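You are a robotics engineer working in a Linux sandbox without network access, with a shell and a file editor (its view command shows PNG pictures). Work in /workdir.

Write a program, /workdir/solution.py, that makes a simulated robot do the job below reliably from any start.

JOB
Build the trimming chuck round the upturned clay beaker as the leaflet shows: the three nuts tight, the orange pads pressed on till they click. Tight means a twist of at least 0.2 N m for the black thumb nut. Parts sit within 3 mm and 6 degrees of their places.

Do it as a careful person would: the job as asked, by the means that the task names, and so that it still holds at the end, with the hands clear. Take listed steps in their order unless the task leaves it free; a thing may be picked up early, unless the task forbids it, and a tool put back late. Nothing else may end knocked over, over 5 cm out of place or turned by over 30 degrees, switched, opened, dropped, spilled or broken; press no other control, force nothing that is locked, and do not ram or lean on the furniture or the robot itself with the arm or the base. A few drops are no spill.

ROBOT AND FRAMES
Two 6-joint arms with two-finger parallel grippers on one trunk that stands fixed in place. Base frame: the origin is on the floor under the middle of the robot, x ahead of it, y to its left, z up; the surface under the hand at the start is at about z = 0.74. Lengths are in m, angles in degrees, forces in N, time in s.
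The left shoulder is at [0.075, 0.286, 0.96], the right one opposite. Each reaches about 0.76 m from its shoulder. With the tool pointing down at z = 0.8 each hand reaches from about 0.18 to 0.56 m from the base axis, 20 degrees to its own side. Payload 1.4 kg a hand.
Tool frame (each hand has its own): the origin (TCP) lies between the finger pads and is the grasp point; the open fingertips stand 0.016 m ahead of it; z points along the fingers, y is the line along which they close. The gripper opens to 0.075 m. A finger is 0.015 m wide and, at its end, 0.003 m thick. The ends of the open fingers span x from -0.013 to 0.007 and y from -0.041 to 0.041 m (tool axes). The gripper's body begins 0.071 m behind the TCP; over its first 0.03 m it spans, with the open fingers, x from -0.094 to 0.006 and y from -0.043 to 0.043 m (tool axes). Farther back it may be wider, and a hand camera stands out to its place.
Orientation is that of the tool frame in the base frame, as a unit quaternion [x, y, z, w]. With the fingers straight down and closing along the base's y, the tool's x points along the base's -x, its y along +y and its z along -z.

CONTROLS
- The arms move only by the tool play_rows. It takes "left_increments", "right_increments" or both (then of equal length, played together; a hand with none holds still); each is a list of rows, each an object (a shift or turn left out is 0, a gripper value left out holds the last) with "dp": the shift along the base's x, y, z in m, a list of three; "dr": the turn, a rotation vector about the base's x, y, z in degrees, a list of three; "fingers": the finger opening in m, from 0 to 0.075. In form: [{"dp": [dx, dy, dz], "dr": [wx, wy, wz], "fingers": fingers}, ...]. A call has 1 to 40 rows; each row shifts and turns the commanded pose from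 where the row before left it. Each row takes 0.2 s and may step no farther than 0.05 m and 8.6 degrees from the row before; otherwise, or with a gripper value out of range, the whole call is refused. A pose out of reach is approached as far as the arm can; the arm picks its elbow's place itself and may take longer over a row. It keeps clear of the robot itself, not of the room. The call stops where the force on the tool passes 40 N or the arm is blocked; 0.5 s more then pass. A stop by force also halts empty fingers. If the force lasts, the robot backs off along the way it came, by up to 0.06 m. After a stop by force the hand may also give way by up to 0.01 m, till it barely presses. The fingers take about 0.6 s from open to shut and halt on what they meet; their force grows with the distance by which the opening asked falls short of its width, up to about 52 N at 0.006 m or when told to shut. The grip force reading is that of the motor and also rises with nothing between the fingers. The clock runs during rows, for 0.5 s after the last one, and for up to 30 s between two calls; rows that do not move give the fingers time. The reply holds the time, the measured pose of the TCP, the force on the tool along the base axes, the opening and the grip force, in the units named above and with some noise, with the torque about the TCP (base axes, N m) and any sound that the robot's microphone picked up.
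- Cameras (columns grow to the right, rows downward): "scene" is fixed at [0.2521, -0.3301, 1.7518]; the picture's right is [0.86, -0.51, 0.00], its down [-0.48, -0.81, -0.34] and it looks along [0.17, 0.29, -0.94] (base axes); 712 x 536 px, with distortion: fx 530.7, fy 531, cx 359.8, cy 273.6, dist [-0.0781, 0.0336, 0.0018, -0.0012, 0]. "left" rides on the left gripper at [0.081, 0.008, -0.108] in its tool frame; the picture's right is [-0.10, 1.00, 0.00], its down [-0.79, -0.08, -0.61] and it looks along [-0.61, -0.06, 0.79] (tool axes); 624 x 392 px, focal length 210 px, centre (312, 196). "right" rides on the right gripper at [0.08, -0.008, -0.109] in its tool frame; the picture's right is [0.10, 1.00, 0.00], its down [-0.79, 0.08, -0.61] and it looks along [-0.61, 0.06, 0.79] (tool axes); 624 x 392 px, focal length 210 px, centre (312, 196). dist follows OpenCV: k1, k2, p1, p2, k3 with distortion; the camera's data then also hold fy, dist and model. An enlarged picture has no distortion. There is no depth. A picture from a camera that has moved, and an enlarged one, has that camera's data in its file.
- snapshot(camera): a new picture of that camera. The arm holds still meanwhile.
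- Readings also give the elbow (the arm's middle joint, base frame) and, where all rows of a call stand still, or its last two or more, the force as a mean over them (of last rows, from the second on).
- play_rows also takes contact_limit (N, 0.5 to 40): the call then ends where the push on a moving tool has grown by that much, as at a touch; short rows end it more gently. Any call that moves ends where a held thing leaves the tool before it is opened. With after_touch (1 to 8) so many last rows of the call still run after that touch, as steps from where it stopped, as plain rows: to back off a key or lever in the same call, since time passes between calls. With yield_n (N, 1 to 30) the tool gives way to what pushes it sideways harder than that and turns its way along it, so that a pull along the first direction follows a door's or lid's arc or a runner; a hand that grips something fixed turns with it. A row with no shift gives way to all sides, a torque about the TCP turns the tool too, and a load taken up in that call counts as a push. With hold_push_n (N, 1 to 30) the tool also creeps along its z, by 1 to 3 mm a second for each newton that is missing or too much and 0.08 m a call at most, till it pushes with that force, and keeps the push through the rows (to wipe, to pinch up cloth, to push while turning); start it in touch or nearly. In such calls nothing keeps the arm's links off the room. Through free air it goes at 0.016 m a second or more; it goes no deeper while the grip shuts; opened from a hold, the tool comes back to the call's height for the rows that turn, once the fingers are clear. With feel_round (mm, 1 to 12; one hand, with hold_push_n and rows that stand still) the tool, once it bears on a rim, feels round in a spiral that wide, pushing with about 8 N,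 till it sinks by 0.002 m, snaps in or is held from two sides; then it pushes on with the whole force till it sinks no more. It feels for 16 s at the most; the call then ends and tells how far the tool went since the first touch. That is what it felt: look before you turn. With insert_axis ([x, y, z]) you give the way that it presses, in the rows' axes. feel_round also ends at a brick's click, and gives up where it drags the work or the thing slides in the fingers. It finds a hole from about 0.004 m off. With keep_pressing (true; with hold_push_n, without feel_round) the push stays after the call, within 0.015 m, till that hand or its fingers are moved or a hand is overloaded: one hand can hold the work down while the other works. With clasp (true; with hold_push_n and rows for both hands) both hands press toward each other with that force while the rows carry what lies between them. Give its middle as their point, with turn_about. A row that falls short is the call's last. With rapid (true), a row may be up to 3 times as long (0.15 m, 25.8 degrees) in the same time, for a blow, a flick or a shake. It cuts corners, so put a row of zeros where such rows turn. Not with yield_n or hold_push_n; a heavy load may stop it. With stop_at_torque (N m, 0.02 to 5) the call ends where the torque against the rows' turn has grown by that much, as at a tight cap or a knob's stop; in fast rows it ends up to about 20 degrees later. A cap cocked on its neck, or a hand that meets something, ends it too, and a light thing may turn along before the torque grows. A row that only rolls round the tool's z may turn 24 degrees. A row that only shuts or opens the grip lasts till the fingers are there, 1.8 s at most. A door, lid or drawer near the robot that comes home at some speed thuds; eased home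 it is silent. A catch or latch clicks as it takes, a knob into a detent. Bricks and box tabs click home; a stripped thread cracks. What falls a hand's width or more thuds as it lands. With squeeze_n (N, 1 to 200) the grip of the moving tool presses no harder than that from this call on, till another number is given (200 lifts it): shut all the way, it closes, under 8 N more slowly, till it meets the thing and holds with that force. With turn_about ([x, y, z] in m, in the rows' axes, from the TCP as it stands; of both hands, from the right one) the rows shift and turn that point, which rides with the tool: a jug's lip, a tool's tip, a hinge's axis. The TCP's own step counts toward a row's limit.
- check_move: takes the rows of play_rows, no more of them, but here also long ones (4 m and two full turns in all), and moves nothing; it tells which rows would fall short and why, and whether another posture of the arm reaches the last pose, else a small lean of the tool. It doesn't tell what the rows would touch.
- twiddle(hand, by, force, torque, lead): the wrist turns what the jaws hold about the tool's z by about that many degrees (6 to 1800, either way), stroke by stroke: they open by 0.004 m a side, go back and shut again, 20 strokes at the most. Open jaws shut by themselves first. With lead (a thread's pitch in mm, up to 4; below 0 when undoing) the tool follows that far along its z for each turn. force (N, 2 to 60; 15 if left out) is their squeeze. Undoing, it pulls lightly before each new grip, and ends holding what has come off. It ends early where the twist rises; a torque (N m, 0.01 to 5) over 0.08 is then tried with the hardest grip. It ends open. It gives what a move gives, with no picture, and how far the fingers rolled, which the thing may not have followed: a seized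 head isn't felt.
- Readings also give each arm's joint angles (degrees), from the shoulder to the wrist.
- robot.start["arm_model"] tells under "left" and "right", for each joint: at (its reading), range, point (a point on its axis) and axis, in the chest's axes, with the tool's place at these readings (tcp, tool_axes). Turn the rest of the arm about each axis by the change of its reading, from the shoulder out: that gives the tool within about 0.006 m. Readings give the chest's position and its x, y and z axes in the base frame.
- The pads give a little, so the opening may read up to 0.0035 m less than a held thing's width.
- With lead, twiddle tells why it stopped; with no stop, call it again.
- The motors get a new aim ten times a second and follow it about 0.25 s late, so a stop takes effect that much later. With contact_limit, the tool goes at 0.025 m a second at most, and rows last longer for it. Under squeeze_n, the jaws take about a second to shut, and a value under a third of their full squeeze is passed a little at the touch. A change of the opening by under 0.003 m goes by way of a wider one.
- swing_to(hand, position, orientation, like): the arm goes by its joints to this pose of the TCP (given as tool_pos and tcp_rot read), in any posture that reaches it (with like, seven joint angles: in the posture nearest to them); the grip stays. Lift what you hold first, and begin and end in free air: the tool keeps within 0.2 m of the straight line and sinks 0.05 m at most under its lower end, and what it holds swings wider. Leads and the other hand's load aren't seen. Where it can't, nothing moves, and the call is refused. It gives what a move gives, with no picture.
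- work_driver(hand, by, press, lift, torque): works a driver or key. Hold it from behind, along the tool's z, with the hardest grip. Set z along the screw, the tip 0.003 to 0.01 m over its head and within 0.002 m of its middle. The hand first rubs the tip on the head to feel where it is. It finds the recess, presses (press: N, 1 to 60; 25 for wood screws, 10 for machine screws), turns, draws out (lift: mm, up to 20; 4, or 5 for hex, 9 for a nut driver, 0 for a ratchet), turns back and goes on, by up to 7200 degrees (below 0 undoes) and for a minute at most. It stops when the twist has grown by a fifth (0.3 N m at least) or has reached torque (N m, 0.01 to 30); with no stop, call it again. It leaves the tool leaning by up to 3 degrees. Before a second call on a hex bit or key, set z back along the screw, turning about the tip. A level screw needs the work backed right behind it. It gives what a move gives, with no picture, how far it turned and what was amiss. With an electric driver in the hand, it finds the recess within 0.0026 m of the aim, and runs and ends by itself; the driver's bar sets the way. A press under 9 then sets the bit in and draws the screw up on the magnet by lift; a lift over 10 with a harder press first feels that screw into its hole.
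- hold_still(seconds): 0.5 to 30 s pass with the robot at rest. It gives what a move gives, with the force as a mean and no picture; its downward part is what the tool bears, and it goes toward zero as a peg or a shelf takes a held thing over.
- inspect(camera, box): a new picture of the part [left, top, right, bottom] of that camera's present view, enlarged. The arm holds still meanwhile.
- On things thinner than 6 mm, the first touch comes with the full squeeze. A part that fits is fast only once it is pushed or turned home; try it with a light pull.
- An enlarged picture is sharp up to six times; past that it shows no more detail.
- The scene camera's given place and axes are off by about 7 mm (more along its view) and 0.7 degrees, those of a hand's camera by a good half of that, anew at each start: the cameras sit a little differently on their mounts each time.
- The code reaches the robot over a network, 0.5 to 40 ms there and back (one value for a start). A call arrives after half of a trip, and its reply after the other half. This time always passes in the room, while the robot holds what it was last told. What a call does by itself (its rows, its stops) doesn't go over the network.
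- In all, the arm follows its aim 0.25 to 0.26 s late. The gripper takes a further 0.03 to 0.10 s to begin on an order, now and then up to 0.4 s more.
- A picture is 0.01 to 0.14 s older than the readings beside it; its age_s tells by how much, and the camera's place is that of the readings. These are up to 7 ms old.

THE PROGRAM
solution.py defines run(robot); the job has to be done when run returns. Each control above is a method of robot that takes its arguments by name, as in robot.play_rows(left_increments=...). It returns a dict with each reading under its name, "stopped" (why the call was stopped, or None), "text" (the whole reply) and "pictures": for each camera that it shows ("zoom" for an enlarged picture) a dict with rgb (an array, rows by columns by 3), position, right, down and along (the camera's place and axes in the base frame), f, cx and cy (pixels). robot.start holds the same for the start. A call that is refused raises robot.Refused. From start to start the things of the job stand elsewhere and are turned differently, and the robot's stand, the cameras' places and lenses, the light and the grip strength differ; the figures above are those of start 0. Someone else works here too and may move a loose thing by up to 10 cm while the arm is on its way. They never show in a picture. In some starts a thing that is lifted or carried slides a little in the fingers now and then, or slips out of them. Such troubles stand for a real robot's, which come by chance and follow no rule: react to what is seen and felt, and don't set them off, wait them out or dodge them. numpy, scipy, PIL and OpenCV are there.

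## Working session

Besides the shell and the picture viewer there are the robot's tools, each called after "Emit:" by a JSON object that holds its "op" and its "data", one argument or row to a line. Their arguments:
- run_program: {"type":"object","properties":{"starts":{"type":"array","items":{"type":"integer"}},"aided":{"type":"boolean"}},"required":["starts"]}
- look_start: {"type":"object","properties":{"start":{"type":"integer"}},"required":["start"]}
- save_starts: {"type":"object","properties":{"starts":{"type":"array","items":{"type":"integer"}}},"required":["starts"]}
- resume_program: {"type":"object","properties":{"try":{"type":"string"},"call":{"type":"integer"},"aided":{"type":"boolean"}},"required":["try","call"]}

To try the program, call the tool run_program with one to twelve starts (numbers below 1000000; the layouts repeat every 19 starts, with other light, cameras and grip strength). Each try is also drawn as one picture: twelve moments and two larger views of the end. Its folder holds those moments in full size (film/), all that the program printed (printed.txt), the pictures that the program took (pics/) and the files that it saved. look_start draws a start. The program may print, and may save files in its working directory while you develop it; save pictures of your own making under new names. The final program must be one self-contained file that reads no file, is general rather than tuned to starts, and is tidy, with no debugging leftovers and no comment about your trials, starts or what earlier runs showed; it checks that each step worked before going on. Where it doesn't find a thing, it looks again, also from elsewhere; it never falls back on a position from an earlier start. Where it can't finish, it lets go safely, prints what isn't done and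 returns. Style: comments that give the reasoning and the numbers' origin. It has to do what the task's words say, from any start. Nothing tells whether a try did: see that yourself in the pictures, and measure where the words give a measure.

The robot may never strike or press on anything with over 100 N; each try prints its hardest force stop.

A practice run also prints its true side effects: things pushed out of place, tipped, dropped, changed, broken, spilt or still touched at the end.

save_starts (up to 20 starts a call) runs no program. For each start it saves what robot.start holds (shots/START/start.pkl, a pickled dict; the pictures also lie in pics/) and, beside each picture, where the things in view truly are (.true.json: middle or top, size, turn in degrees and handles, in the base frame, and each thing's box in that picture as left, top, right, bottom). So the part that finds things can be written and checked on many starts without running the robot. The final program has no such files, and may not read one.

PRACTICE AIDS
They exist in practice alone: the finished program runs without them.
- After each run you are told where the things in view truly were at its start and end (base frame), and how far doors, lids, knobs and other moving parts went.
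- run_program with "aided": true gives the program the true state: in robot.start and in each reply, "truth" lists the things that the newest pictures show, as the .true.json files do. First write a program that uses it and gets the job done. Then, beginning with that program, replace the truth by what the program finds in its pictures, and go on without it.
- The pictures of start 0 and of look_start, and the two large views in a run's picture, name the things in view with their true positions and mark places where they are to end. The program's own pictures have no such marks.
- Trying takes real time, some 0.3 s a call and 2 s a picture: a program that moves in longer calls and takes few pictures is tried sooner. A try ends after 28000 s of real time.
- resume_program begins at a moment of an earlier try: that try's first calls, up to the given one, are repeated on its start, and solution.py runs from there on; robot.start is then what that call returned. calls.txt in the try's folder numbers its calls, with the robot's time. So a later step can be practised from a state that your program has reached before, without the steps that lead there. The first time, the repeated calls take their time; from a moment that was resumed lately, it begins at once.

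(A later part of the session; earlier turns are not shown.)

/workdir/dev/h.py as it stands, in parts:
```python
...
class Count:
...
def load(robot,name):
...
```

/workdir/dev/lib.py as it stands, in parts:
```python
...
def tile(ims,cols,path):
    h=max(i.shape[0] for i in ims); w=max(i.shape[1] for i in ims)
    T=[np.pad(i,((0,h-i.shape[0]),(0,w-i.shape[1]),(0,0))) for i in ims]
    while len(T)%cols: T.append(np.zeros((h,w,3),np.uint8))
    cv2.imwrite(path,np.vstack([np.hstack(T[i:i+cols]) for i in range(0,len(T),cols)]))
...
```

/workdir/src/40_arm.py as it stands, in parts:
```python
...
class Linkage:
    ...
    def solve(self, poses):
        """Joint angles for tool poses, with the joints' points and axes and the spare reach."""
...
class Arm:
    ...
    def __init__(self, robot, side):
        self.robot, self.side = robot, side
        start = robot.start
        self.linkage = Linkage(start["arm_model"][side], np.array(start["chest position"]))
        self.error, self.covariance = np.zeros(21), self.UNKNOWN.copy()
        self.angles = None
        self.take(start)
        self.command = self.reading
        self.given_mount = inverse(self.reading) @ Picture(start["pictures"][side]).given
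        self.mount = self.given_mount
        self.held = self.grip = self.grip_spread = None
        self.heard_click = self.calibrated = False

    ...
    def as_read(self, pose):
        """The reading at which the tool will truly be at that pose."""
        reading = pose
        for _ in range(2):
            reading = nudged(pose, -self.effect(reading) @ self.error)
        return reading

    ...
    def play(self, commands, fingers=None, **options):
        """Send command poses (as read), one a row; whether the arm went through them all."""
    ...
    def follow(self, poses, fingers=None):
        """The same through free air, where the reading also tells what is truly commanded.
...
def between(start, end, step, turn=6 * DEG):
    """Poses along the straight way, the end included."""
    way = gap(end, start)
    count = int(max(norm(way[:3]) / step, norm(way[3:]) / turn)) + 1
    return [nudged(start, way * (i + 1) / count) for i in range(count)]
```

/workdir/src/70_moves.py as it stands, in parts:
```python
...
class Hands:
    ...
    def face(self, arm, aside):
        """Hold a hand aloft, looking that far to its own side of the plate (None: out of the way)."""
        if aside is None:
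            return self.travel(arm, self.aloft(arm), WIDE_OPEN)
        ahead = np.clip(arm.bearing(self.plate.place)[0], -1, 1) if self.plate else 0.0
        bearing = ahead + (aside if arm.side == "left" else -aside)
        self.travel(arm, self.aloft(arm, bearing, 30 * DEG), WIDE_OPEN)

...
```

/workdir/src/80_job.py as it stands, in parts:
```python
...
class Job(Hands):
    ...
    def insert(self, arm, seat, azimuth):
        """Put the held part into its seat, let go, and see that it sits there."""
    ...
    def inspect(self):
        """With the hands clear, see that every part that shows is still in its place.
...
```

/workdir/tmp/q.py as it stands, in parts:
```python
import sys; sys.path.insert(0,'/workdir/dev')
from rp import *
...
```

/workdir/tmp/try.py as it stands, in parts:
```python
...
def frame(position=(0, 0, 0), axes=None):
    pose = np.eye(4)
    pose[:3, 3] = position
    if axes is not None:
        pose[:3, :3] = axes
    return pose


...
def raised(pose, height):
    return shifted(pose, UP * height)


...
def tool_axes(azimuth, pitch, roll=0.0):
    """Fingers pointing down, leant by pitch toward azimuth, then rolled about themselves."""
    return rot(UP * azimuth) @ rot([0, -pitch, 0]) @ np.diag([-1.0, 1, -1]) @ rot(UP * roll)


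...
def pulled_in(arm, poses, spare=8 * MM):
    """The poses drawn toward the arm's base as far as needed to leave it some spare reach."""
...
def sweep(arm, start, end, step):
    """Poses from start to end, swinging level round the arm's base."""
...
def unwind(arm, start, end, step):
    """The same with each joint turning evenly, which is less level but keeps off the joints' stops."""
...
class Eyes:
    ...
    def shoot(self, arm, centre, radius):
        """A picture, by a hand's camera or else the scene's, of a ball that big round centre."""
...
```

View /workdir/runs/042_start41/m.jpg

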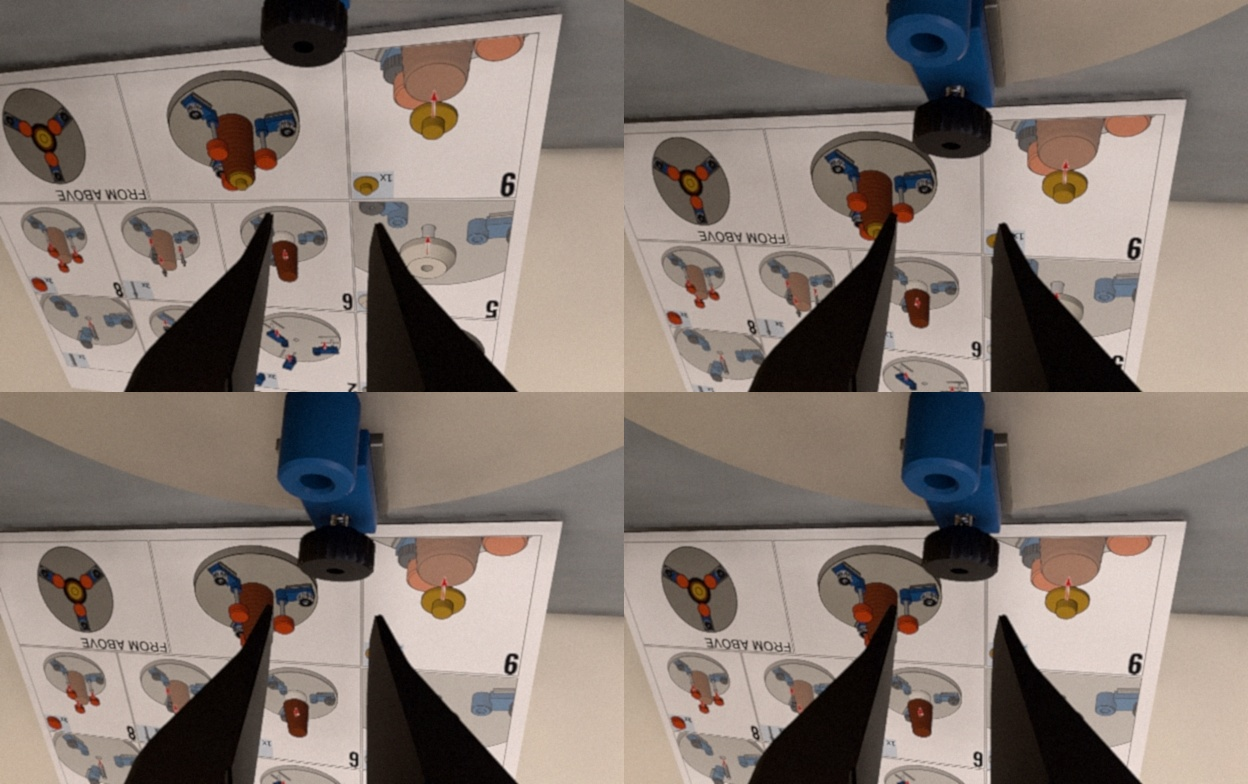

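```bash
cd /workdir; cat > solution.py <<'EOF'
import sys; sys.path.insert(0,'/workdir/dev')
from h2 import *
def flow(a,b):
    a,b=[cv2.cvtColor(x,cv2.COLOR_RGB2GRAY) for x in (a,b)]
    o=cv2.SIFT_create(); k1,d1=o.detectAndCompute(a[:200],None); k2,d2=o.detectAndCompute(b[:260],None)
    m=[x for x,y in cv2.BFMatcher().knnMatch(d1,d2,k=2) if x.distance<0.7*y.distance]
    return np.round(np.median([np.subtract(k1[x.queryIdx].pt,k2[x.trainIdx].pt) for x in m],0),1) if m else None
def run(robot):
    H=load(robot,'s_037_start41_426'); a=H.arms[1]; R=H.robot
    home=a.pose
    def shot(): return R.inspect(camera='right',box=[156,40,468,236])['pictures']['zoom']['rgb']
    def test(tag,way):
        t=R.t; a.follow(way); dt=R.t-t; ims=[shot()]; z=[a.reading[2,3]]
        for i in range(3):
            a.play([a.command]); ims.append(shot()); z.append(a.reading[2,3])
        q=a.linkage.solve(np.array([a.as_read(p) for p in way[-3:]]))[0]
        print(tag,'rows',len(way),'dt %.1f'%dt,'room %.0f'%(a.room(way[-1])/MM),'last dq',np.round(np.abs(np.diff(q,axis=0)).max(0)/DEG),[flow(i,ims[-1]) for i in ims[:-1]],np.round((np.array(z)-z[-1])/MM,1))
    def G(room,az=-15,pitch=48):
        return pulled_in(a,[frame((0.68,-0.10,0.85),tool_axes(az*DEG,pitch*DEG))],room*MM)[0]
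    for room,step in ((8,.04),(8,.015),(20,.04),(40,.04),(80,.04)):
        g=G(room)
        if room>8:
            for _ in range(6): g=pulled_in(a,[g],room*MM)[0]
        g=raised(g,0.012*(room>8))
        test(f'out {room} {step}',sweep(a,a.pose,g,step))
        test(f'back {room} {step}',sweep(a,a.pose,home,.04))
    g=G(8)
    test('az18',sweep(a,a.pose,G(8,18),.04))
    test('up',between(a.pose,pulled_in(a,[raised(a.pose,.05)])[0],.015))
    test('down',between(a.pose,G(8,18),.015))
    a.follow(sweep(a,a.pose,home,.04))
    test('unwind',unwind(a,a.pose,g,.04))
EOF
```

```text
(no output)
```

Emit:
{"op": "resume_program", "data": {
  "try": "037_start41",
  "call": 426
}}

```text
start 41: the program ran to its end; ended at 420 s after 113 calls; force stops 0; side effects: none; picture: runs/043_start41/film.png
truly, at the start (base frame, m): chuck plate middle [0.571, -0.107, 0.77], turned -87.0 degrees; centre pin middle [0.4, -0.164, 0.763], turned 34.0 degrees; centring cone middle [0.653, -0.34, 0.752], turned 137.0 degrees; leather-hard beaker middle [0.278, -0.363, 0.792], turned -147.0 degrees; trimming spinner middle [0.621, -0.439, 0.749], turned -170.0 degrees; chuck slider middle [0.267, -0.04, 0.751], turned -79.0 degrees; chuck rod middle [0.491, -0.311, 0.781], turned -68.0 degrees; chuck slider middle [0.664, 0.107, 0.751], turned -89.0 degrees; chuck rod middle [0.508, -0.352, 0.781], turned -68.0 degrees; chuck slider middle [0.289, 0.064, 0.751], turned 145.0 degrees; chuck rod middle [0.524, -0.392, 0.781], turned -68.0 degrees; black thumb nut middle [0.384, -0.249, 0.747], turned 132.0 degrees; chuck pad middle [0.526, 0.181, 0.749], turned 13.0 degrees; black thumb nut middle [0.322, -0.021, 0.747], turned -109.0 degrees; chuck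 pad middle [0.385, -0.089, 0.749], turned -79.0 degrees; black thumb nut middle [0.607, 0.08, 0.747], turned 75.0 degrees
truly, at the end (base frame, m): chuck plate middle [0.571, -0.107, 0.77], turned -88.0 degrees; centre pin middle [0.4, -0.164, 0.763], turned 34.0 degrees; centring cone middle [0.653, -0.34, 0.752], turned 137.0 degrees; leather-hard beaker middle [0.278, -0.363, 0.792], turned -147.0 degrees; trimming spinner middle [0.621, -0.439, 0.749], turned -170.0 degrees; chuck slider middle [0.532, -0.045, 0.787], turned 123.0 degrees; chuck rod middle [0.491, -0.311, 0.781], turned -68.0 degrees; chuck slider middle [0.538, -0.172, 0.787], turned -117.0 degrees; chuck rod middle [0.508, -0.352, 0.781], turned -68.0 degrees; chuck slider middle [0.644, -0.103, 0.787], turned 2.0 degrees; chuck rod middle [0.524, -0.392, 0.781], turned -68.0 degrees; black thumb nut middle [0.384, -0.249, 0.747], turned 132.0 degrees; chuck pad middle [0.526, 0.181, 0.749], turned 13.0 degrees; black thumb nut middle [0.663, -0.103, 0.801], turned -148.0 degrees; chuck pad middle [0.385, -0.089, 0.749], turned -79.0 degrees; black thumb nut middle [0.607, 0.08, 0.747], turned 75.0 degrees
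out 8 0.04 rows 15 dt 333.7 room 8 last dq [ 3. 11. 18.  7.  2.  2.] [array([-15., -59.]), array([ -4.4, -34.2]), array([-0. ,  0.1])] [-4.6  1.3  0.   0. ]
back 8 0.04 rows 15 dt 3.9 room 71 last dq [3. 5. 1. 5. 1. 2.] [array([ 0.1, -0.1]), array([-0. , -0.1]), array([-0., -0.])] [0.1 0.  0.  0. ]
out 8 0.015 rows 38 dt 8.5 room 8 last dq [1. 5. 9. 4. 1. 1.] [array([ -4.8, -29.7]), array([ 0.2, -0.3]), array([ 0. , -0.1])] [1.9 0.1 0.1 0. ]
back 8 0.015 rows 15 dt 3.9 room 71 last dq [3. 5. 1. 5. 1. 2.] [array([0.1, 0.2]), array([0.2, 0.1]), array([0. , 0.1])] [-0.1 -0.1 -0.1  0. ]
out 20 0.04 rows 14 dt 3.8 room 18 last dq [ 3.  9. 15.  5.  2.  2.] [array([-0.7, -2.5]), array([-0.1, -0.1]), array([-0. , -0.1])] [1.  0.1 0.  0. ]
back 20 0.04 rows 14 dt 3.7 room 71 last dq [3. 5. 1. 5. 1. 2.] [array([-0.2, -0.2]), array([0.1, 0. ]), array([ 0.1, -0. ])] [-0.1  0.   0.   0. ]
out 40 0.04 rows 14 dt 3.7 room 38 last dq [ 3.  7. 10.  3.  2.  2.] [array([-0.2, -0.2]), array([-0.2, -0.1]), array([-0., -0.])] [0.5 0.1 0.  0. ]
back 40 0.04 rows 14 dt 3.7 room 71 last dq [3. 4. 1. 5. 1. 2.] [array([ 0.1, -0.2]), array([ 0. , -0.1]), array([ 0. , -0.1])] [0. 0. 0. 0.]
out 80 0.04 rows 13 dt 3.5 room 78 last dq [3. 6. 7. 1. 2. 2.] [array([-0.1,  0.3]), array([-0.1,  0.2]), array([-0.1,  0. ])] [0. 0. 0. 0.]
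back 80 0.04 rows 13 dt 3.5 room 71 last dq [3. 4. 0. 5. 2. 2.] [array([ 0.2, -0.1]), array([ 0. , -0.1]), array([ 0. , -0.1])] [0.1 0.1 0.1 0. ]
az18 rows 16 dt 4.1 room 9 last dq [ 2.  9. 16.  5.  0.  0.] [array([ -6.9, -82.9]), array([ -1.6, -17.7]), array([-0.1,  0. ])] [-0.3  1.9  0.   0. ]
up rows 4 dt 1.7 room 8 last dq [0. 1. 1. 2. 0. 0.] [array([0.1, 0.3]), array([0. , 0.2]), array([0. , 0.1])] [-0.5  0.   0.   0. ]
down rows 3 dt 1.5 room 9 last dq [0. 2. 1. 2. 0. 0.] [array([-0. ,  0.3]), array([-0. ,  0.1]), array([-0. ,  0.1])] [-0.1  0.   0.   0. ]
unwind rows 27 dt 6.1 room 8 last dq [2. 3. 3. 1. 1. 1.] [array([ -4.2, -10.7]), array([ 0. , -0.3]), array([ 0. , -0.2])] [2.7 0.1 0.1 0. ]
```

```bash
cd /workdir; cat > solution.py <<'EOF'
import sys; sys.path.insert(0,'/workdir/dev')
from h2 import *
def flow(a,b):
    a,b=[cv2.cvtColor(x,cv2.COLOR_RGB2GRAY) for x in (a,b)]
    o=cv2.SIFT_create(); k1,d1=o.detectAndCompute(a[:200],None); k2,d2=o.detectAndCompute(b[:260],None)
    m=[x for x,y in cv2.BFMatcher().knnMatch(d1,d2,k=2) if x.distance<0.7*y.distance]
    return np.round(np.median([np.subtract(k1[x.queryIdx].pt,k2[x.trainIdx].pt) for x in m],0),1).tolist() if m else None
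def run(robot):
    H=load(robot,'s_037_start41_426'); a=H.arms[1]; R=H.robot
    home=a.pose
    def shot(): return R.inspect(camera='right',box=[156,40,468,236])['pictures']['zoom']['rgb']
    def side(): return H.eyes.shoot(H.arms[0],np.array([.42,-.17,.93]),.2).rgb[::-1,::-1,::-1]
    def test(tag,way,more=False):
        t=R.t; a.follow(way); dt=R.t-t; ims=[shot()]; z=[a.reading[2,3]]; S=[side()] if more else []
        for i in range(3):
            if more: print([l for l in R.last['text'].split('\n') if 'right_joint' in l or 'right_elbow' in l])
            a.play([a.command]); 
            if more: print([l for l in R.last['text'].split('\n') if 'right_joint' in l or 'right_elbow' in l])
            ims.append(shot()); z.append(a.reading[2,3]); S+=[side()] if more else []
        if more: tile(S,2,'m.jpg')
        q=a.linkage.solve(np.array([a.as_read(p) for p in way[-3:]]))[0]
        print(tag,'rows',len(way),'dt %.1f'%dt,'room %.0f'%(a.room(way[-1])/MM),'elbow %.0f'%(q[-1,2]/DEG),[flow(i,ims[-1]) for i in ims[:-1]],np.round((np.array(z)-z[-1])/MM,1))
    def G(room,az=-15,pitch=48):
        g=frame((0.68,-0.10,0.85),tool_axes(az*DEG,pitch*DEG))
        for _ in range(4): g=pulled_in(a,[g],room*MM)[0]
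        return g
    H.face(H.arms[0],-45*DEG) if 0 else None
    test('az18',sweep(a,a.pose,G(8,18),.04),True)
    for room in (4,11,14,17):
        a.follow(sweep(a,a.pose,G(70,18),.04))
        test(f'out {room}',sweep(a,a.pose,G(room,18),.04))
    g=G(8)
    def st(az): return frame(g[:3,3],tool_axes(az*DEG,48*DEG))
    a.follow(between(a.pose,st(15),.01))
    for rep in range(2):
        test('stroke back',[st(x) for x in np.linspace(-15,45,9)[4*(rep==0):]])
        test('stroke',[st(x) for x in np.linspace(45,-15,9)])
    for room in (4,2):
        test(f'creep {room}',between(a.pose,G(room),.001))
EOF
```

```text
(no output)
```

Emit:
{"op": "resume_program", "data": {
  "try": "037_start41",
  "call": 426
}}

```text
start 41: the program ran to its end; ended at 384 s after 97 calls; force stops 0; side effects: none; picture: runs/044_start41/film.png
truly, at the start (base frame, m): chuck plate middle [0.571, -0.107, 0.77], turned -87.0 degrees; centre pin middle [0.4, -0.164, 0.763], turned 34.0 degrees; centring cone middle [0.653, -0.34, 0.752], turned 137.0 degrees; leather-hard beaker middle [0.278, -0.363, 0.792], turned -147.0 degrees; trimming spinner middle [0.621, -0.439, 0.749], turned -170.0 degrees; chuck slider middle [0.267, -0.04, 0.751], turned -79.0 degrees; chuck rod middle [0.491, -0.311, 0.781], turned -68.0 degrees; chuck slider middle [0.664, 0.107, 0.751], turned -89.0 degrees; chuck rod middle [0.508, -0.352, 0.781], turned -68.0 degrees; chuck slider middle [0.289, 0.064, 0.751], turned 145.0 degrees; chuck rod middle [0.524, -0.392, 0.781], turned -68.0 degrees; black thumb nut middle [0.384, -0.249, 0.747], turned 132.0 degrees; chuck pad middle [0.526, 0.181, 0.749], turned 13.0 degrees; black thumb nut middle [0.322, -0.021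, 0.747], turned -109.0 degrees; chuck pad middle [0.385, -0.089, 0.749], turned -79.0 degrees; black thumb nut middle [0.607, 0.08, 0.747], turned 75.0 degrees
truly, at the end (base frame, m): chuck plate middle [0.571, -0.107, 0.77], turned -88.0 degrees; centre pin middle [0.4, -0.164, 0.763], turned 34.0 degrees; centring cone middle [0.653, -0.34, 0.752], turned 137.0 degrees; leather-hard beaker middle [0.278, -0.363, 0.792], turned -147.0 degrees; trimming spinner middle [0.621, -0.439, 0.749], turned -170.0 degrees; chuck slider middle [0.532, -0.045, 0.787], turned 123.0 degrees; chuck rod middle [0.491, -0.311, 0.781], turned -68.0 degrees; chuck slider middle [0.538, -0.172, 0.787], turned -117.0 degrees; chuck rod middle [0.508, -0.352, 0.781], turned -68.0 degrees; chuck slider middle [0.644, -0.103, 0.787], turned 2.0 degrees; chuck rod middle [0.524, -0.392, 0.781], turned -68.0 degrees; chuck pad middle [0.526, 0.181, 0.749], turned 13.0 degrees; black thumb nut middle [0.663, -0.103, 0.801], turned -148.0 degrees; chuck pad middle [0.385, -0.089, 0.749], turned -79.0 degrees; black thumb nut middle [0.607, 0.08, 0.747], turned 75.0 degrees; chuck pad middle [0.667, 0.229, 0.749], turned 135.0 degrees
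[]
['right_joint angles: [17.9, 70.7, 0.0, 35.0, 30.3, 88.6, -3.0]', 'right_elbow: [0.316, -0.2173, 1.0469]']
[]
['right_joint angles: [17.9, 70.7, 0.0, 35.0, 30.3, 88.6, -3.0]', 'right_elbow: [0.316, -0.2173, 1.0469]']
[]
['right_joint angles: [17.9, 70.7, 0.0, 35.0, 30.2, 88.6, -3.0]', 'right_elbow: [0.316, -0.2173, 1.0469]']
az18 rows 15 dt 334.0 room 9 elbow 35 [[-7.1, -77.7], [-0.2, -0.5], [-0.0, -0.2]] [2.8 0.1 0.  0. ]
out 4 rows 2 dt 1.1 room 9 elbow 35 [[-6.4, -64.1], [-2.9, -36.4], [-0.1, 0.0]] [-5.9  1.6  0.   0. ]
out 11 rows 2 dt 1.2 room 11 elbow 38 [[-4.1, -50.0], [0.1, -1.2], [0.0, 0.0]] [-5.1  0.3 -0.1  0. ]
out 14 rows 2 dt 1.1 room 14 elbow 41 [[-4.7, -56.4], [-0.0, 1.0], [-0.1, 0.3]] [-0.2 -0.8 -0.1  0. ]
out 17 rows 2 dt 1.1 room 17 elbow 43 [[-2.5, -35.3], [-0.1, -0.1], [-0.0, -0.0]] [1.8 0.1 0.1 0. ]
stroke back rows 5 dt 1.7 room 14 elbow 40 [[1.7, -7.2], [0.1, -0.7], [0.1, -0.3]] [1.6 0.2 0.1 0. ]
stroke rows 9 dt 2.7 room 8 elbow 34 [[-7.0, -43.4], [0.1, 0.6], [0.0, 0.2]] [ 1.  -1.  -0.1  0. ]
stroke back rows 9 dt 2.9 room 14 elbow 40 [[0.8, -1.8], [-0.2, -0.2], [-0.1, -0.1]] [0.5 0.1 0.1 0. ]
stroke rows 9 dt 2.7 room 8 elbow 34 [[-14.0, -56.3], [0.0, -0.1], [-0.0, -0.0]] [2.1 0.1 0.  0. ]
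creep 4 rows 6 dt 2.1 room 4 elbow 28 [[0.3, 0.1], [0.2, 0.1], [0.1, 0.0]] [0.1 0.  0.  0. ]
creep 2 rows 3 dt 1.5 room 2 elbow 24 [[0.5, 1.1], [0.2, 0.1], [0.1, 0.1]] [0.4 0.  0.  0. ]
```

View /workdir/runs/044_start41/m.jpg

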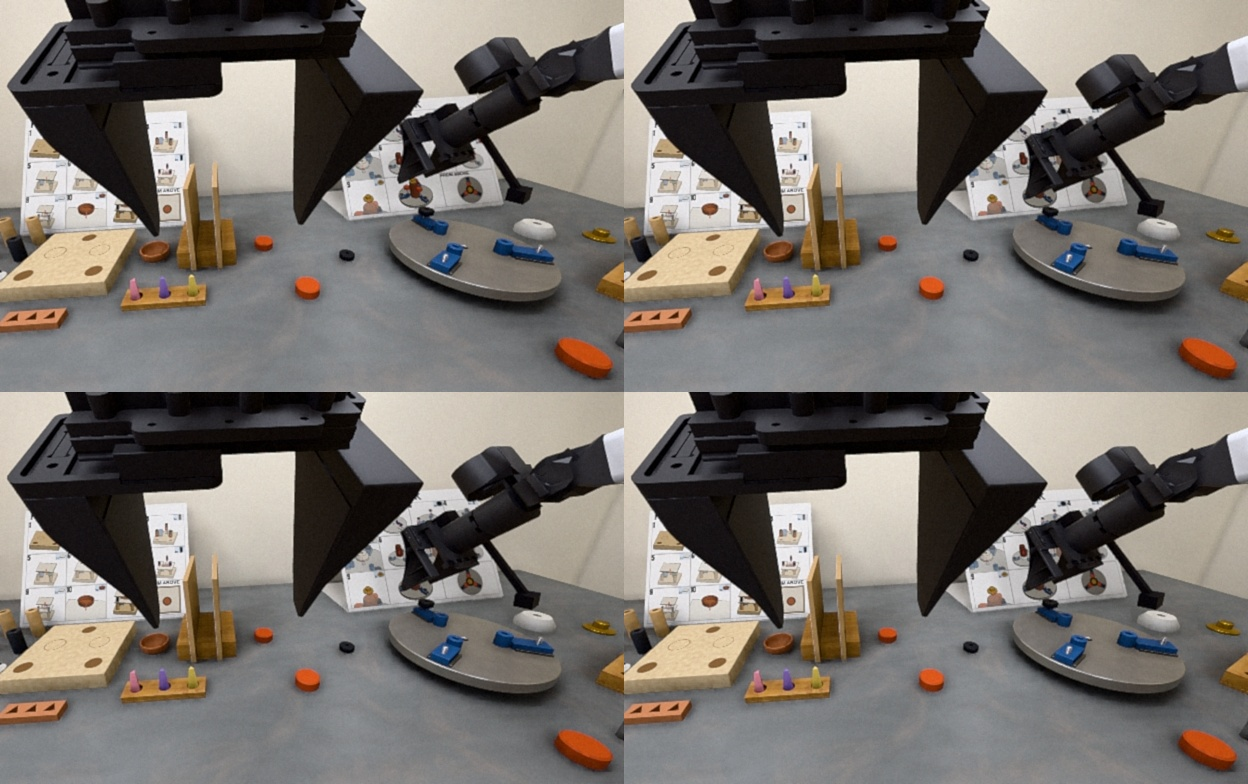

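```bash
cd /workdir; for r in 45 48 51; do echo "== $r"; grep -v "^  find" runs/037_start$r/log.txt | grep -B4 "^!! [a-z ]*[0-9]*:" | cut -c1-180; done; cat > solution.py <<'EOF'
import sys; sys.path.insert(0,'/workdir/dev')
from h2 import *
def flow(a,b):
    a,b=[cv2.cvtColor(x,cv2.COLOR_RGB2GRAY) for x in (a,b)]
    o=cv2.SIFT_create(); k1,d1=o.detectAndCompute(a[:200],None); k2,d2=o.detectAndCompute(b[:260],None)
    if d1 is None or d2 is None or len(d2)<2: return None
    m=[x for x,y in cv2.BFMatcher().knnMatch(d1,d2,k=2) if x.distance<0.7*y.distance]
    return round(float(np.median([k1[x.queryIdx].pt[1]-k2[x.trainIdx].pt[1] for x in m])),1) if m else None
def run(robot):
    H=Job(Count(robot)); a=H.arms[1]; R=H.robot
    def shot(): return R.inspect(camera='right',box=[156,40,468,236])['pictures']['zoom']['rgb']
    def test(tag,way):
        t=R.t; a.follow(way); dt=R.t-t; ims=[shot()]
        a.play([a.command]); ims.append(shot())
        a.play([a.command]*5); ims.append(shot())
        q=a.linkage.solve(a.command)[0]
        print(tag,'dt %.1f'%(dt-.7-.2*len(way)),'q %.0f %.0f'%(q[1]/DEG,q[2]/DEG),[flow(i,ims[-1]) for i in ims[:-1]])
    def G(room,z,pitch=45):
        g=frame((0.06+.75*np.cos(.33),-0.3+.75*np.sin(.33),z),tool_axes(.33,pitch*DEG))
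        for _ in range(4): g=pulled_in(a,[g],room*MM)[0]
        return g
    a.follow(sweep(a,a.pose,G(70,.93),.04))
    for z,pitch,rooms in ((.95,45,(8,20)),(.85,45,(8,20,30,45)),(.85,20,(8,30))):
        for room in rooms:
            a.follow(sweep(a,a.pose,G(room+55,z,pitch),.03))
            test(f'z {z} p {pitch} room {room}',sweep(a,a.pose,G(room,z,pitch),.03))
EOF
```

```text
== 45
MISSING {} cal [array([-0.14, -2.38,  4.99]), array([-4.23, -0.92,  0.27])]
push pad [ 0.68 -0.03  0.74] 4.7 160 60 [-28.19  10.26   0.  ]
plan slider 6.16 left 12 -45 -30  (0, 0) [0.47 0.02 0.74] [0.38 0.05 0.74]
[127] look {'slider': 0.03} ld[0. 0. 0. 0. 0. 0.] sliderd[0. 0. 0. 0. 0. 0.]
!! clearing the way: the slider is not where it should be
--
[226] look {'slider': 0.79} ld[ 0.1  -0.1   0.05 -0.07 -0.03 -0.01] sliderd[-0.08  0.25 -0.    0.01  0.    0.28]
[230] look {'slider': 0.84} ld[0. 0. 0. 0. 0. 0.] sliderd[ 0.09 -0.28 24.16  0.94 -0.45  0.  ]
[232] look {'slider': 0.8} ld[0. 0. 0. 0. 0. 0.] sliderd[289.39 -98.45  74.95 -25.09 -85.92  -8.41]
[233] look {'pad': 0.4} ld[0. 0. 0. 0. 0. 0.] padd[0. 0. 0. 0. 0. 0.]
!! clearing the way: the pad is not where it should be
--
[1312] look {'spinner': 0.85} ld[ 0.03 -0.02 -0.05  0.   -0.    0.  ] rd[ 0.25 -0.63  0.36 -0.03 -0.05 -0.04] spinnerd[-0.38 -0.21 -0.02 -0.03  0.22 -0.17]
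   at [1.1 0.6] 0.1 lag [0.7 0.1 0.7]
[1317] look {'spinner': 0.89} ld[ 0.03 -0.   -0.03  0.   -0.01  0.01] rd[-0.64  1.32 -0.37  0.05  0.07  0.06] spinnerd[ 0.15 -0.31 -0.03  0.04  0.11 -0.03]
   final spinner [2.  0.5] 0.1
!! spinner: the spinner does not sit right
== 48
   at [ 0.6 20.8] 0.3 lag [-0.3 -0.3  0.4]
   lowered -0.7 [-0.3  0.1  2.8]
[762] look {'rod': None} ld[ 0.4   0.34  0.6  -0.05  0.04  0.03] rd[ 0.01 -0.08 -0.    0.01  0.01  0.01] rodd[0. 0. 0. 0. 0. 0.]
[764] look {'rod': None} ld[ 0.03  0.14 -0.1  -0.04 -0.01 -0.01] rd[ 0.01 -0.11  0.05  0.   -0.    0.  ] rodd[0. 0. 0. 0. 0. 0.]
!! rod 1: the rod is not where it should be
--
   at [ 0.4 20.1] 0.6 lag [-0.6 -0.1 -0.5]
   lowered -1.0 [ 0.3 -0.3  2.6]
[862] look {'rod': None} ld[ 0.16  0.29  0.73 -0.04  0.08 -0.  ] rd[ 0.04 -0.12 -0.03 -0.01 -0.02 -0.  ] rodd[0. 0. 0. 0. 0. 0.]
[864] look {'rod': None} ld[-0.01  0.03 -0.06 -0.    0.01 -0.  ] rd[-0.02 -0.12  0.05 -0.   -0.   -0.  ] rodd[0. 0. 0. 0. 0. 0.]
!! rod 1: the rod is not where it should be
== 51
[162] look {'slider': 0.94} rd[ 0.51  1.29 -1.32  0.16 -0.41  0.  ] sliderd[-1.22 -3.4   0.02 -0.    0.02  0.39]
[164] look {'slider': 0.91} rd[-0.07 -0.1   0.05 -0.25 -0.21  0.  ] sliderd[ 0.22 -0.21 -0.    0.02  0.02 -0.35]
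[166] look {'slider': 0.91} rd[-0.08 -0.03  0.19 -0.08 -0.18  0.01] sliderd[ 0.27  0.03 -0.02  0.01  0.03 -0.24]
[170] look {'slider': 0.31} rd[0. 0. 0. 0. 0. 0.] sliderd[0. 0. 0. 0. 0. 0.]
!! slider 2: the slider is not where it should be
```

Emit:
{"op": "run_program", "data": {
  "starts": [41,3,56,51]
}}

```text
start 41: the program ran to its end; ended at 42 s after 57 calls; force stops 0; side effects: none; picture: runs/045_start41/film.png
truly, at the start (base frame, m): chuck plate middle [0.571, -0.107, 0.77], turned -87.0 degrees; centre pin middle [0.4, -0.164, 0.763], turned 34.0 degrees; centring cone middle [0.653, -0.34, 0.752], turned 137.0 degrees; leather-hard beaker middle [0.278, -0.363, 0.792], turned -147.0 degrees; trimming spinner middle [0.621, -0.439, 0.749], turned -170.0 degrees; chuck slider middle [0.267, -0.04, 0.751], turned -79.0 degrees; chuck rod middle [0.491, -0.311, 0.781], turned -68.0 degrees; chuck slider middle [0.664, 0.107, 0.751], turned -89.0 degrees; chuck rod middle [0.508, -0.352, 0.781], turned -68.0 degrees; chuck slider middle [0.289, 0.064, 0.751], turned 145.0 degrees; chuck rod middle [0.524, -0.392, 0.781], turned -68.0 degrees; black thumb nut middle [0.384, -0.249, 0.747], turned 132.0 degrees; chuck pad middle [0.526, 0.181, 0.749], turned 13.0 degrees; black thumb nut middle [0.322, -0.021, 0.747], turned -109.0 degrees; chuck pad middle [0.385, -0.089, 0.749], turned -79.0 degrees; black thumb nut middle [0.607, 0.08, 0.747], turned 75.0 degrees
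truly, at the end (base frame, m): chuck plate middle [0.571, -0.107, 0.77], turned -87.0 degrees; centre pin middle [0.4, -0.164, 0.763], turned 34.0 degrees; centring cone middle [0.653, -0.34, 0.752], turned 137.0 degrees; leather-hard beaker middle [0.278, -0.363, 0.792], turned -147.0 degrees; trimming spinner middle [0.621, -0.439, 0.749], turned -170.0 degrees; chuck slider middle [0.267, -0.04, 0.751], turned -79.0 degrees; chuck rod middle [0.491, -0.311, 0.781], turned -68.0 degrees; chuck slider middle [0.664, 0.107, 0.751], turned -89.0 degrees; chuck rod middle [0.508, -0.352, 0.781], turned -68.0 degrees; chuck slider middle [0.289, 0.064, 0.751], turned 145.0 degrees; chuck rod middle [0.524, -0.392, 0.781], turned -68.0 degrees; black thumb nut middle [0.384, -0.249, 0.747], turned 132.0 degrees; chuck pad middle [0.526, 0.181, 0.749], turned 13.0 degrees; black thumb nut middle [0.322, -0.021, 0.747], turned -109.0 degrees; chuck pad middle [0.385, -0.089, 0.749], turned -79.0 degrees; black thumb nut middle [0.607, 0.08, 0.747], turned 75.0 degrees
z 0.95 p 45 room 8 dt 0.1 q 58 33 [-61.7, -20.0]
z 0.95 p 45 room 20 dt -0.0 q 52 46 [-10.0, -0.4]
z 0.85 p 45 room 8 dt -0.0 q 70 33 [-66.1, -77.8]
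z 0.85 p 45 room 20 dt 0.1 q 64 46 [-1.0, -0.4]
z 0.85 p 45 room 30 dt 0.1 q 60 53 [-1.3, -0.7]
z 0.85 p 45 room 45 dt 0.1 q 55 62 [-0.1, -0.0]
z 0.85 p 20 room 8 dt 0.0 q 66 33 [-72.9, -45.3]
z 0.85 p 20 room 30 dt 0.1 q 56 52 [-0.8, 0.1]

start 3: the program ran to its end; ended at 43 s after 57 calls; force stops 0; side effects: none; picture: runs/045_start3/film.png
truly, at the start (base frame, m): chuck plate middle [0.571, -0.107, 0.77], turned -87.0 degrees; centre pin middle [0.4, -0.164, 0.763], turned 34.0 degrees; centring cone middle [0.653, -0.34, 0.752], turned 137.0 degrees; leather-hard beaker middle [0.278, -0.363, 0.792], turned -147.0 degrees; trimming spinner middle [0.621, -0.439, 0.749], turned -170.0 degrees; chuck slider middle [0.267, -0.04, 0.751], turned -79.0 degrees; chuck rod middle [0.491, -0.311, 0.781], turned -68.0 degrees; chuck slider middle [0.664, 0.107, 0.751], turned -89.0 degrees; chuck rod middle [0.508, -0.352, 0.781], turned -68.0 degrees; chuck slider middle [0.289, 0.064, 0.751], turned 145.0 degrees; chuck rod middle [0.524, -0.392, 0.781], turned -68.0 degrees; black thumb nut middle [0.384, -0.249, 0.747], turned 132.0 degrees; chuck pad middle [0.526, 0.181, 0.749], turned 13.0 degrees; black thumb nut middle [0.322, -0.021, 0.747], turned -109.0 degrees; chuck pad middle [0.385, -0.089, 0.749], turned -79.0 degrees; black thumb nut middle [0.607, 0.08, 0.747], turned 75.0 degrees
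truly, at the end (base frame, m): chuck plate middle [0.571, -0.107, 0.77], turned -87.0 degrees; centre pin middle [0.4, -0.164, 0.763], turned 34.0 degrees; centring cone middle [0.653, -0.34, 0.752], turned 137.0 degrees; leather-hard beaker middle [0.278, -0.363, 0.792], turned -147.0 degrees; trimming spinner middle [0.621, -0.439, 0.749], turned -170.0 degrees; chuck slider middle [0.267, -0.04, 0.751], turned -79.0 degrees; chuck rod middle [0.491, -0.311, 0.781], turned -68.0 degrees; chuck slider middle [0.664, 0.107, 0.751], turned -89.0 degrees; chuck rod middle [0.508, -0.352, 0.781], turned -68.0 degrees; chuck slider middle [0.289, 0.064, 0.751], turned 145.0 degrees; chuck rod middle [0.524, -0.392, 0.781], turned -68.0 degrees; black thumb nut middle [0.384, -0.249, 0.747], turned 132.0 degrees; chuck pad middle [0.526, 0.181, 0.749], turned 13.0 degrees; black thumb nut middle [0.322, -0.021, 0.747], turned -109.0 degrees; chuck pad middle [0.385, -0.089, 0.749], turned -79.0 degrees; black thumb nut middle [0.607, 0.08, 0.747], turned 75.0 degrees
z 0.95 p 45 room 8 dt 0.1 q 59 33 [-57.1, -32.4]
z 0.95 p 45 room 20 dt 0.0 q 52 46 [-19.8, -0.3]
z 0.85 p 45 room 8 dt 0.1 q 70 33 [-74.9, -78.0]
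z 0.85 p 45 room 20 dt 0.0 q 64 46 [-11.5, -0.4]
z 0.85 p 45 room 30 dt 0.0 q 60 53 [-8.0, -0.6]
z 0.85 p 45 room 45 dt 0.0 q 55 62 [0.1, 0.1]
z 0.85 p 20 room 8 dt 0.0 q 66 33 [-77.2, -62.0]
z 0.85 p 20 room 30 dt -0.0 q 55 53 [-0.1, -0.1]

start 56: the program ran to its end; ended at 43 s after 57 calls; force stops 0; side effects: none; picture: runs/045_start56/film.png
truly, at the start (base frame, m): chuck plate middle [0.575, -0.121, 0.77], turned -87.0 degrees; centre pin middle [0.295, -0.28, 0.763], turned -166.0 degrees; centring cone middle [0.746, -0.375, 0.752], turned -86.0 degrees; leather-hard beaker middle [0.494, -0.51, 0.792], turned -37.0 degrees; trimming spinner middle [0.74, -0.047, 0.749], turned 124.0 degrees; chuck slider middle [0.408, 0.252, 0.751], turned 87.0 degrees; chuck rod middle [0.469, -0.335, 0.781], turned -88.0 degrees; chuck slider middle [0.342, 0.073, 0.751], turned 53.0 degrees; chuck rod middle [0.471, -0.379, 0.781], turned -88.0 degrees; chuck slider middle [0.407, -0.175, 0.751], turned -169.0 degrees; chuck rod middle [0.473, -0.423, 0.781], turned -88.0 degrees; black thumb nut middle [0.595, 0.205, 0.747], turned -11.0 degrees; chuck pad middle [0.513, 0.098, 0.749], turned -159.0 degrees; black thumb nut middle [0.356, 0.171, 0.747], turned -62.0 degrees; chuck pad middle [0.627, 0.1, 0.749], turned -44.0 degrees; black thumb nut middle [0.582, 0.031, 0.747], turned -19.0 degrees
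truly, at the end (base frame, m): chuck plate middle [0.575, -0.121, 0.77], turned -87.0 degrees; centre pin middle [0.295, -0.28, 0.763], turned -166.0 degrees; centring cone middle [0.746, -0.375, 0.752], turned -86.0 degrees; leather-hard beaker middle [0.494, -0.51, 0.792], turned -37.0 degrees; trimming spinner middle [0.74, -0.047, 0.749], turned 124.0 degrees; chuck slider middle [0.408, 0.252, 0.751], turned 87.0 degrees; chuck slider middle [0.342, 0.073, 0.751], turned 53.0 degrees; chuck slider middle [0.407, -0.175, 0.751], turned -169.0 degrees; chuck rod middle [0.473, -0.423, 0.781], turned -88.0 degrees; black thumb nut middle [0.595, 0.205, 0.747], turned -11.0 degrees; chuck pad middle [0.513, 0.098, 0.749], turned -159.0 degrees; black thumb nut middle [0.356, 0.171, 0.747], turned -62.0 degrees; chuck pad middle [0.627, 0.1, 0.749], turned -44.0 degrees; black thumb nut middle [0.582, 0.031, 0.747], turned -19.0 degrees; chuck pad middle [0.416, 0.132, 0.749], turned -78.0 degrees; rod block middle [0.47, -0.357, 0.752], turned -88.0 degrees
z 0.95 p 45 room 8 dt 0.0 q 58 35 [26.0, 0.2]
z 0.95 p 45 room 20 dt -0.0 q 51 47 [0.4, 0.3]
z 0.85 p 45 room 8 dt 0.1 q 70 34 [89.5, 0.1]
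z 0.85 p 45 room 20 dt 0.1 q 64 46 [0.7, 0.3]
z 0.85 p 45 room 30 dt 0.1 q 60 52 [0.0, -0.0]
z 0.85 p 45 room 45 dt -0.0 q 55 62 [-0.0, 0.0]
z 0.85 p 20 room 8 dt 0.0 q 65 35 [43.1, -0.2]
z 0.85 p 20 room 30 dt 0.1 q 55 53 [0.1, 0.1]

start 51: the program ran to its end; ended at 42 s after 57 calls; force stops 0; side effects: none; picture: runs/045_start51/film.png
truly, at the start (base frame, m): chuck plate middle [0.572, -0.12, 0.77], turned -89.0 degrees; centre pin middle [0.52, -0.34, 0.763], turned 6.0 degrees; centring cone middle [0.324, -0.16, 0.752], turned 128.0 degrees; leather-hard beaker middle [0.716, -0.382, 0.792], turned -78.0 degrees; trimming spinner middle [0.362, -0.434, 0.749], turned 81.0 degrees; chuck slider middle [0.269, 0.072, 0.751], turned -86.0 degrees; chuck rod middle [0.475, -0.318, 0.781], turned -90.0 degrees; chuck slider middle [0.648, 0.177, 0.751], turned 53.0 degrees; chuck rod middle [0.475, -0.362, 0.781], turned -90.0 degrees; chuck slider middle [0.411, 0.154, 0.751], turned 137.0 degrees; chuck rod middle [0.475, -0.406, 0.781], turned -90.0 degrees; black thumb nut middle [0.388, 0.062, 0.747], turned -99.0 degrees; chuck pad middle [0.362, -0.06, 0.749], turned 39.0 degrees; black thumb nut middle [0.444, 0.031, 0.747], turned 83.0 degrees; chuck pad middle [0.669, 0.058, 0.749], turned -148.0 degrees; black thumb nut middle [0.563, 0.148, 0.747], turned 105.0 degrees
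truly, at the end (base frame, m): chuck plate middle [0.572, -0.12, 0.77], turned -89.0 degrees; centre pin middle [0.52, -0.34, 0.763], turned 6.0 degrees; centring cone middle [0.324, -0.16, 0.752], turned 128.0 degrees; leather-hard beaker middle [0.716, -0.382, 0.792], turned -78.0 degrees; trimming spinner middle [0.362, -0.434, 0.749], turned 81.0 degrees; chuck slider middle [0.269, 0.072, 0.751], turned -86.0 degrees; chuck rod middle [0.475, -0.318, 0.781], turned -90.0 degrees; chuck slider middle [0.648, 0.177, 0.751], turned 53.0 degrees; chuck rod middle [0.475, -0.362, 0.781], turned -90.0 degrees; chuck slider middle [0.411, 0.154, 0.751], turned 137.0 degrees; chuck rod middle [0.475, -0.406, 0.781], turned -90.0 degrees; black thumb nut middle [0.388, 0.062, 0.747], turned -99.0 degrees; chuck pad middle [0.362, -0.06, 0.749], turned 39.0 degrees; black thumb nut middle [0.444, 0.031, 0.747], turned 83.0 degrees; chuck pad middle [0.669, 0.058, 0.749], turned -148.0 degrees; black thumb nut middle [0.563, 0.148, 0.747], turned 105.0 degrees
z 0.95 p 45 room 8 dt 0.1 q 58 33 [0.0, 0.0]
z 0.95 p 45 room 20 dt 0.0 q 51 47 [0.0, 0.0]
z 0.85 p 45 room 8 dt 0.1 q 70 33 [-0.0, -0.0]
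z 0.85 p 45 room 20 dt 0.0 q 64 46 [0.0, 0.0]
z 0.85 p 45 room 30 dt -0.0 q 60 53 [-0.8, -0.6]
z 0.85 p 45 room 45 dt 0.1 q 55 62 [0.1, 0.0]
z 0.85 p 20 room 8 dt 0.0 q 65 34 [-0.2, -0.1]
z 0.85 p 20 room 30 dt 0.0 q 55 53 [1.7, 0.0]
```

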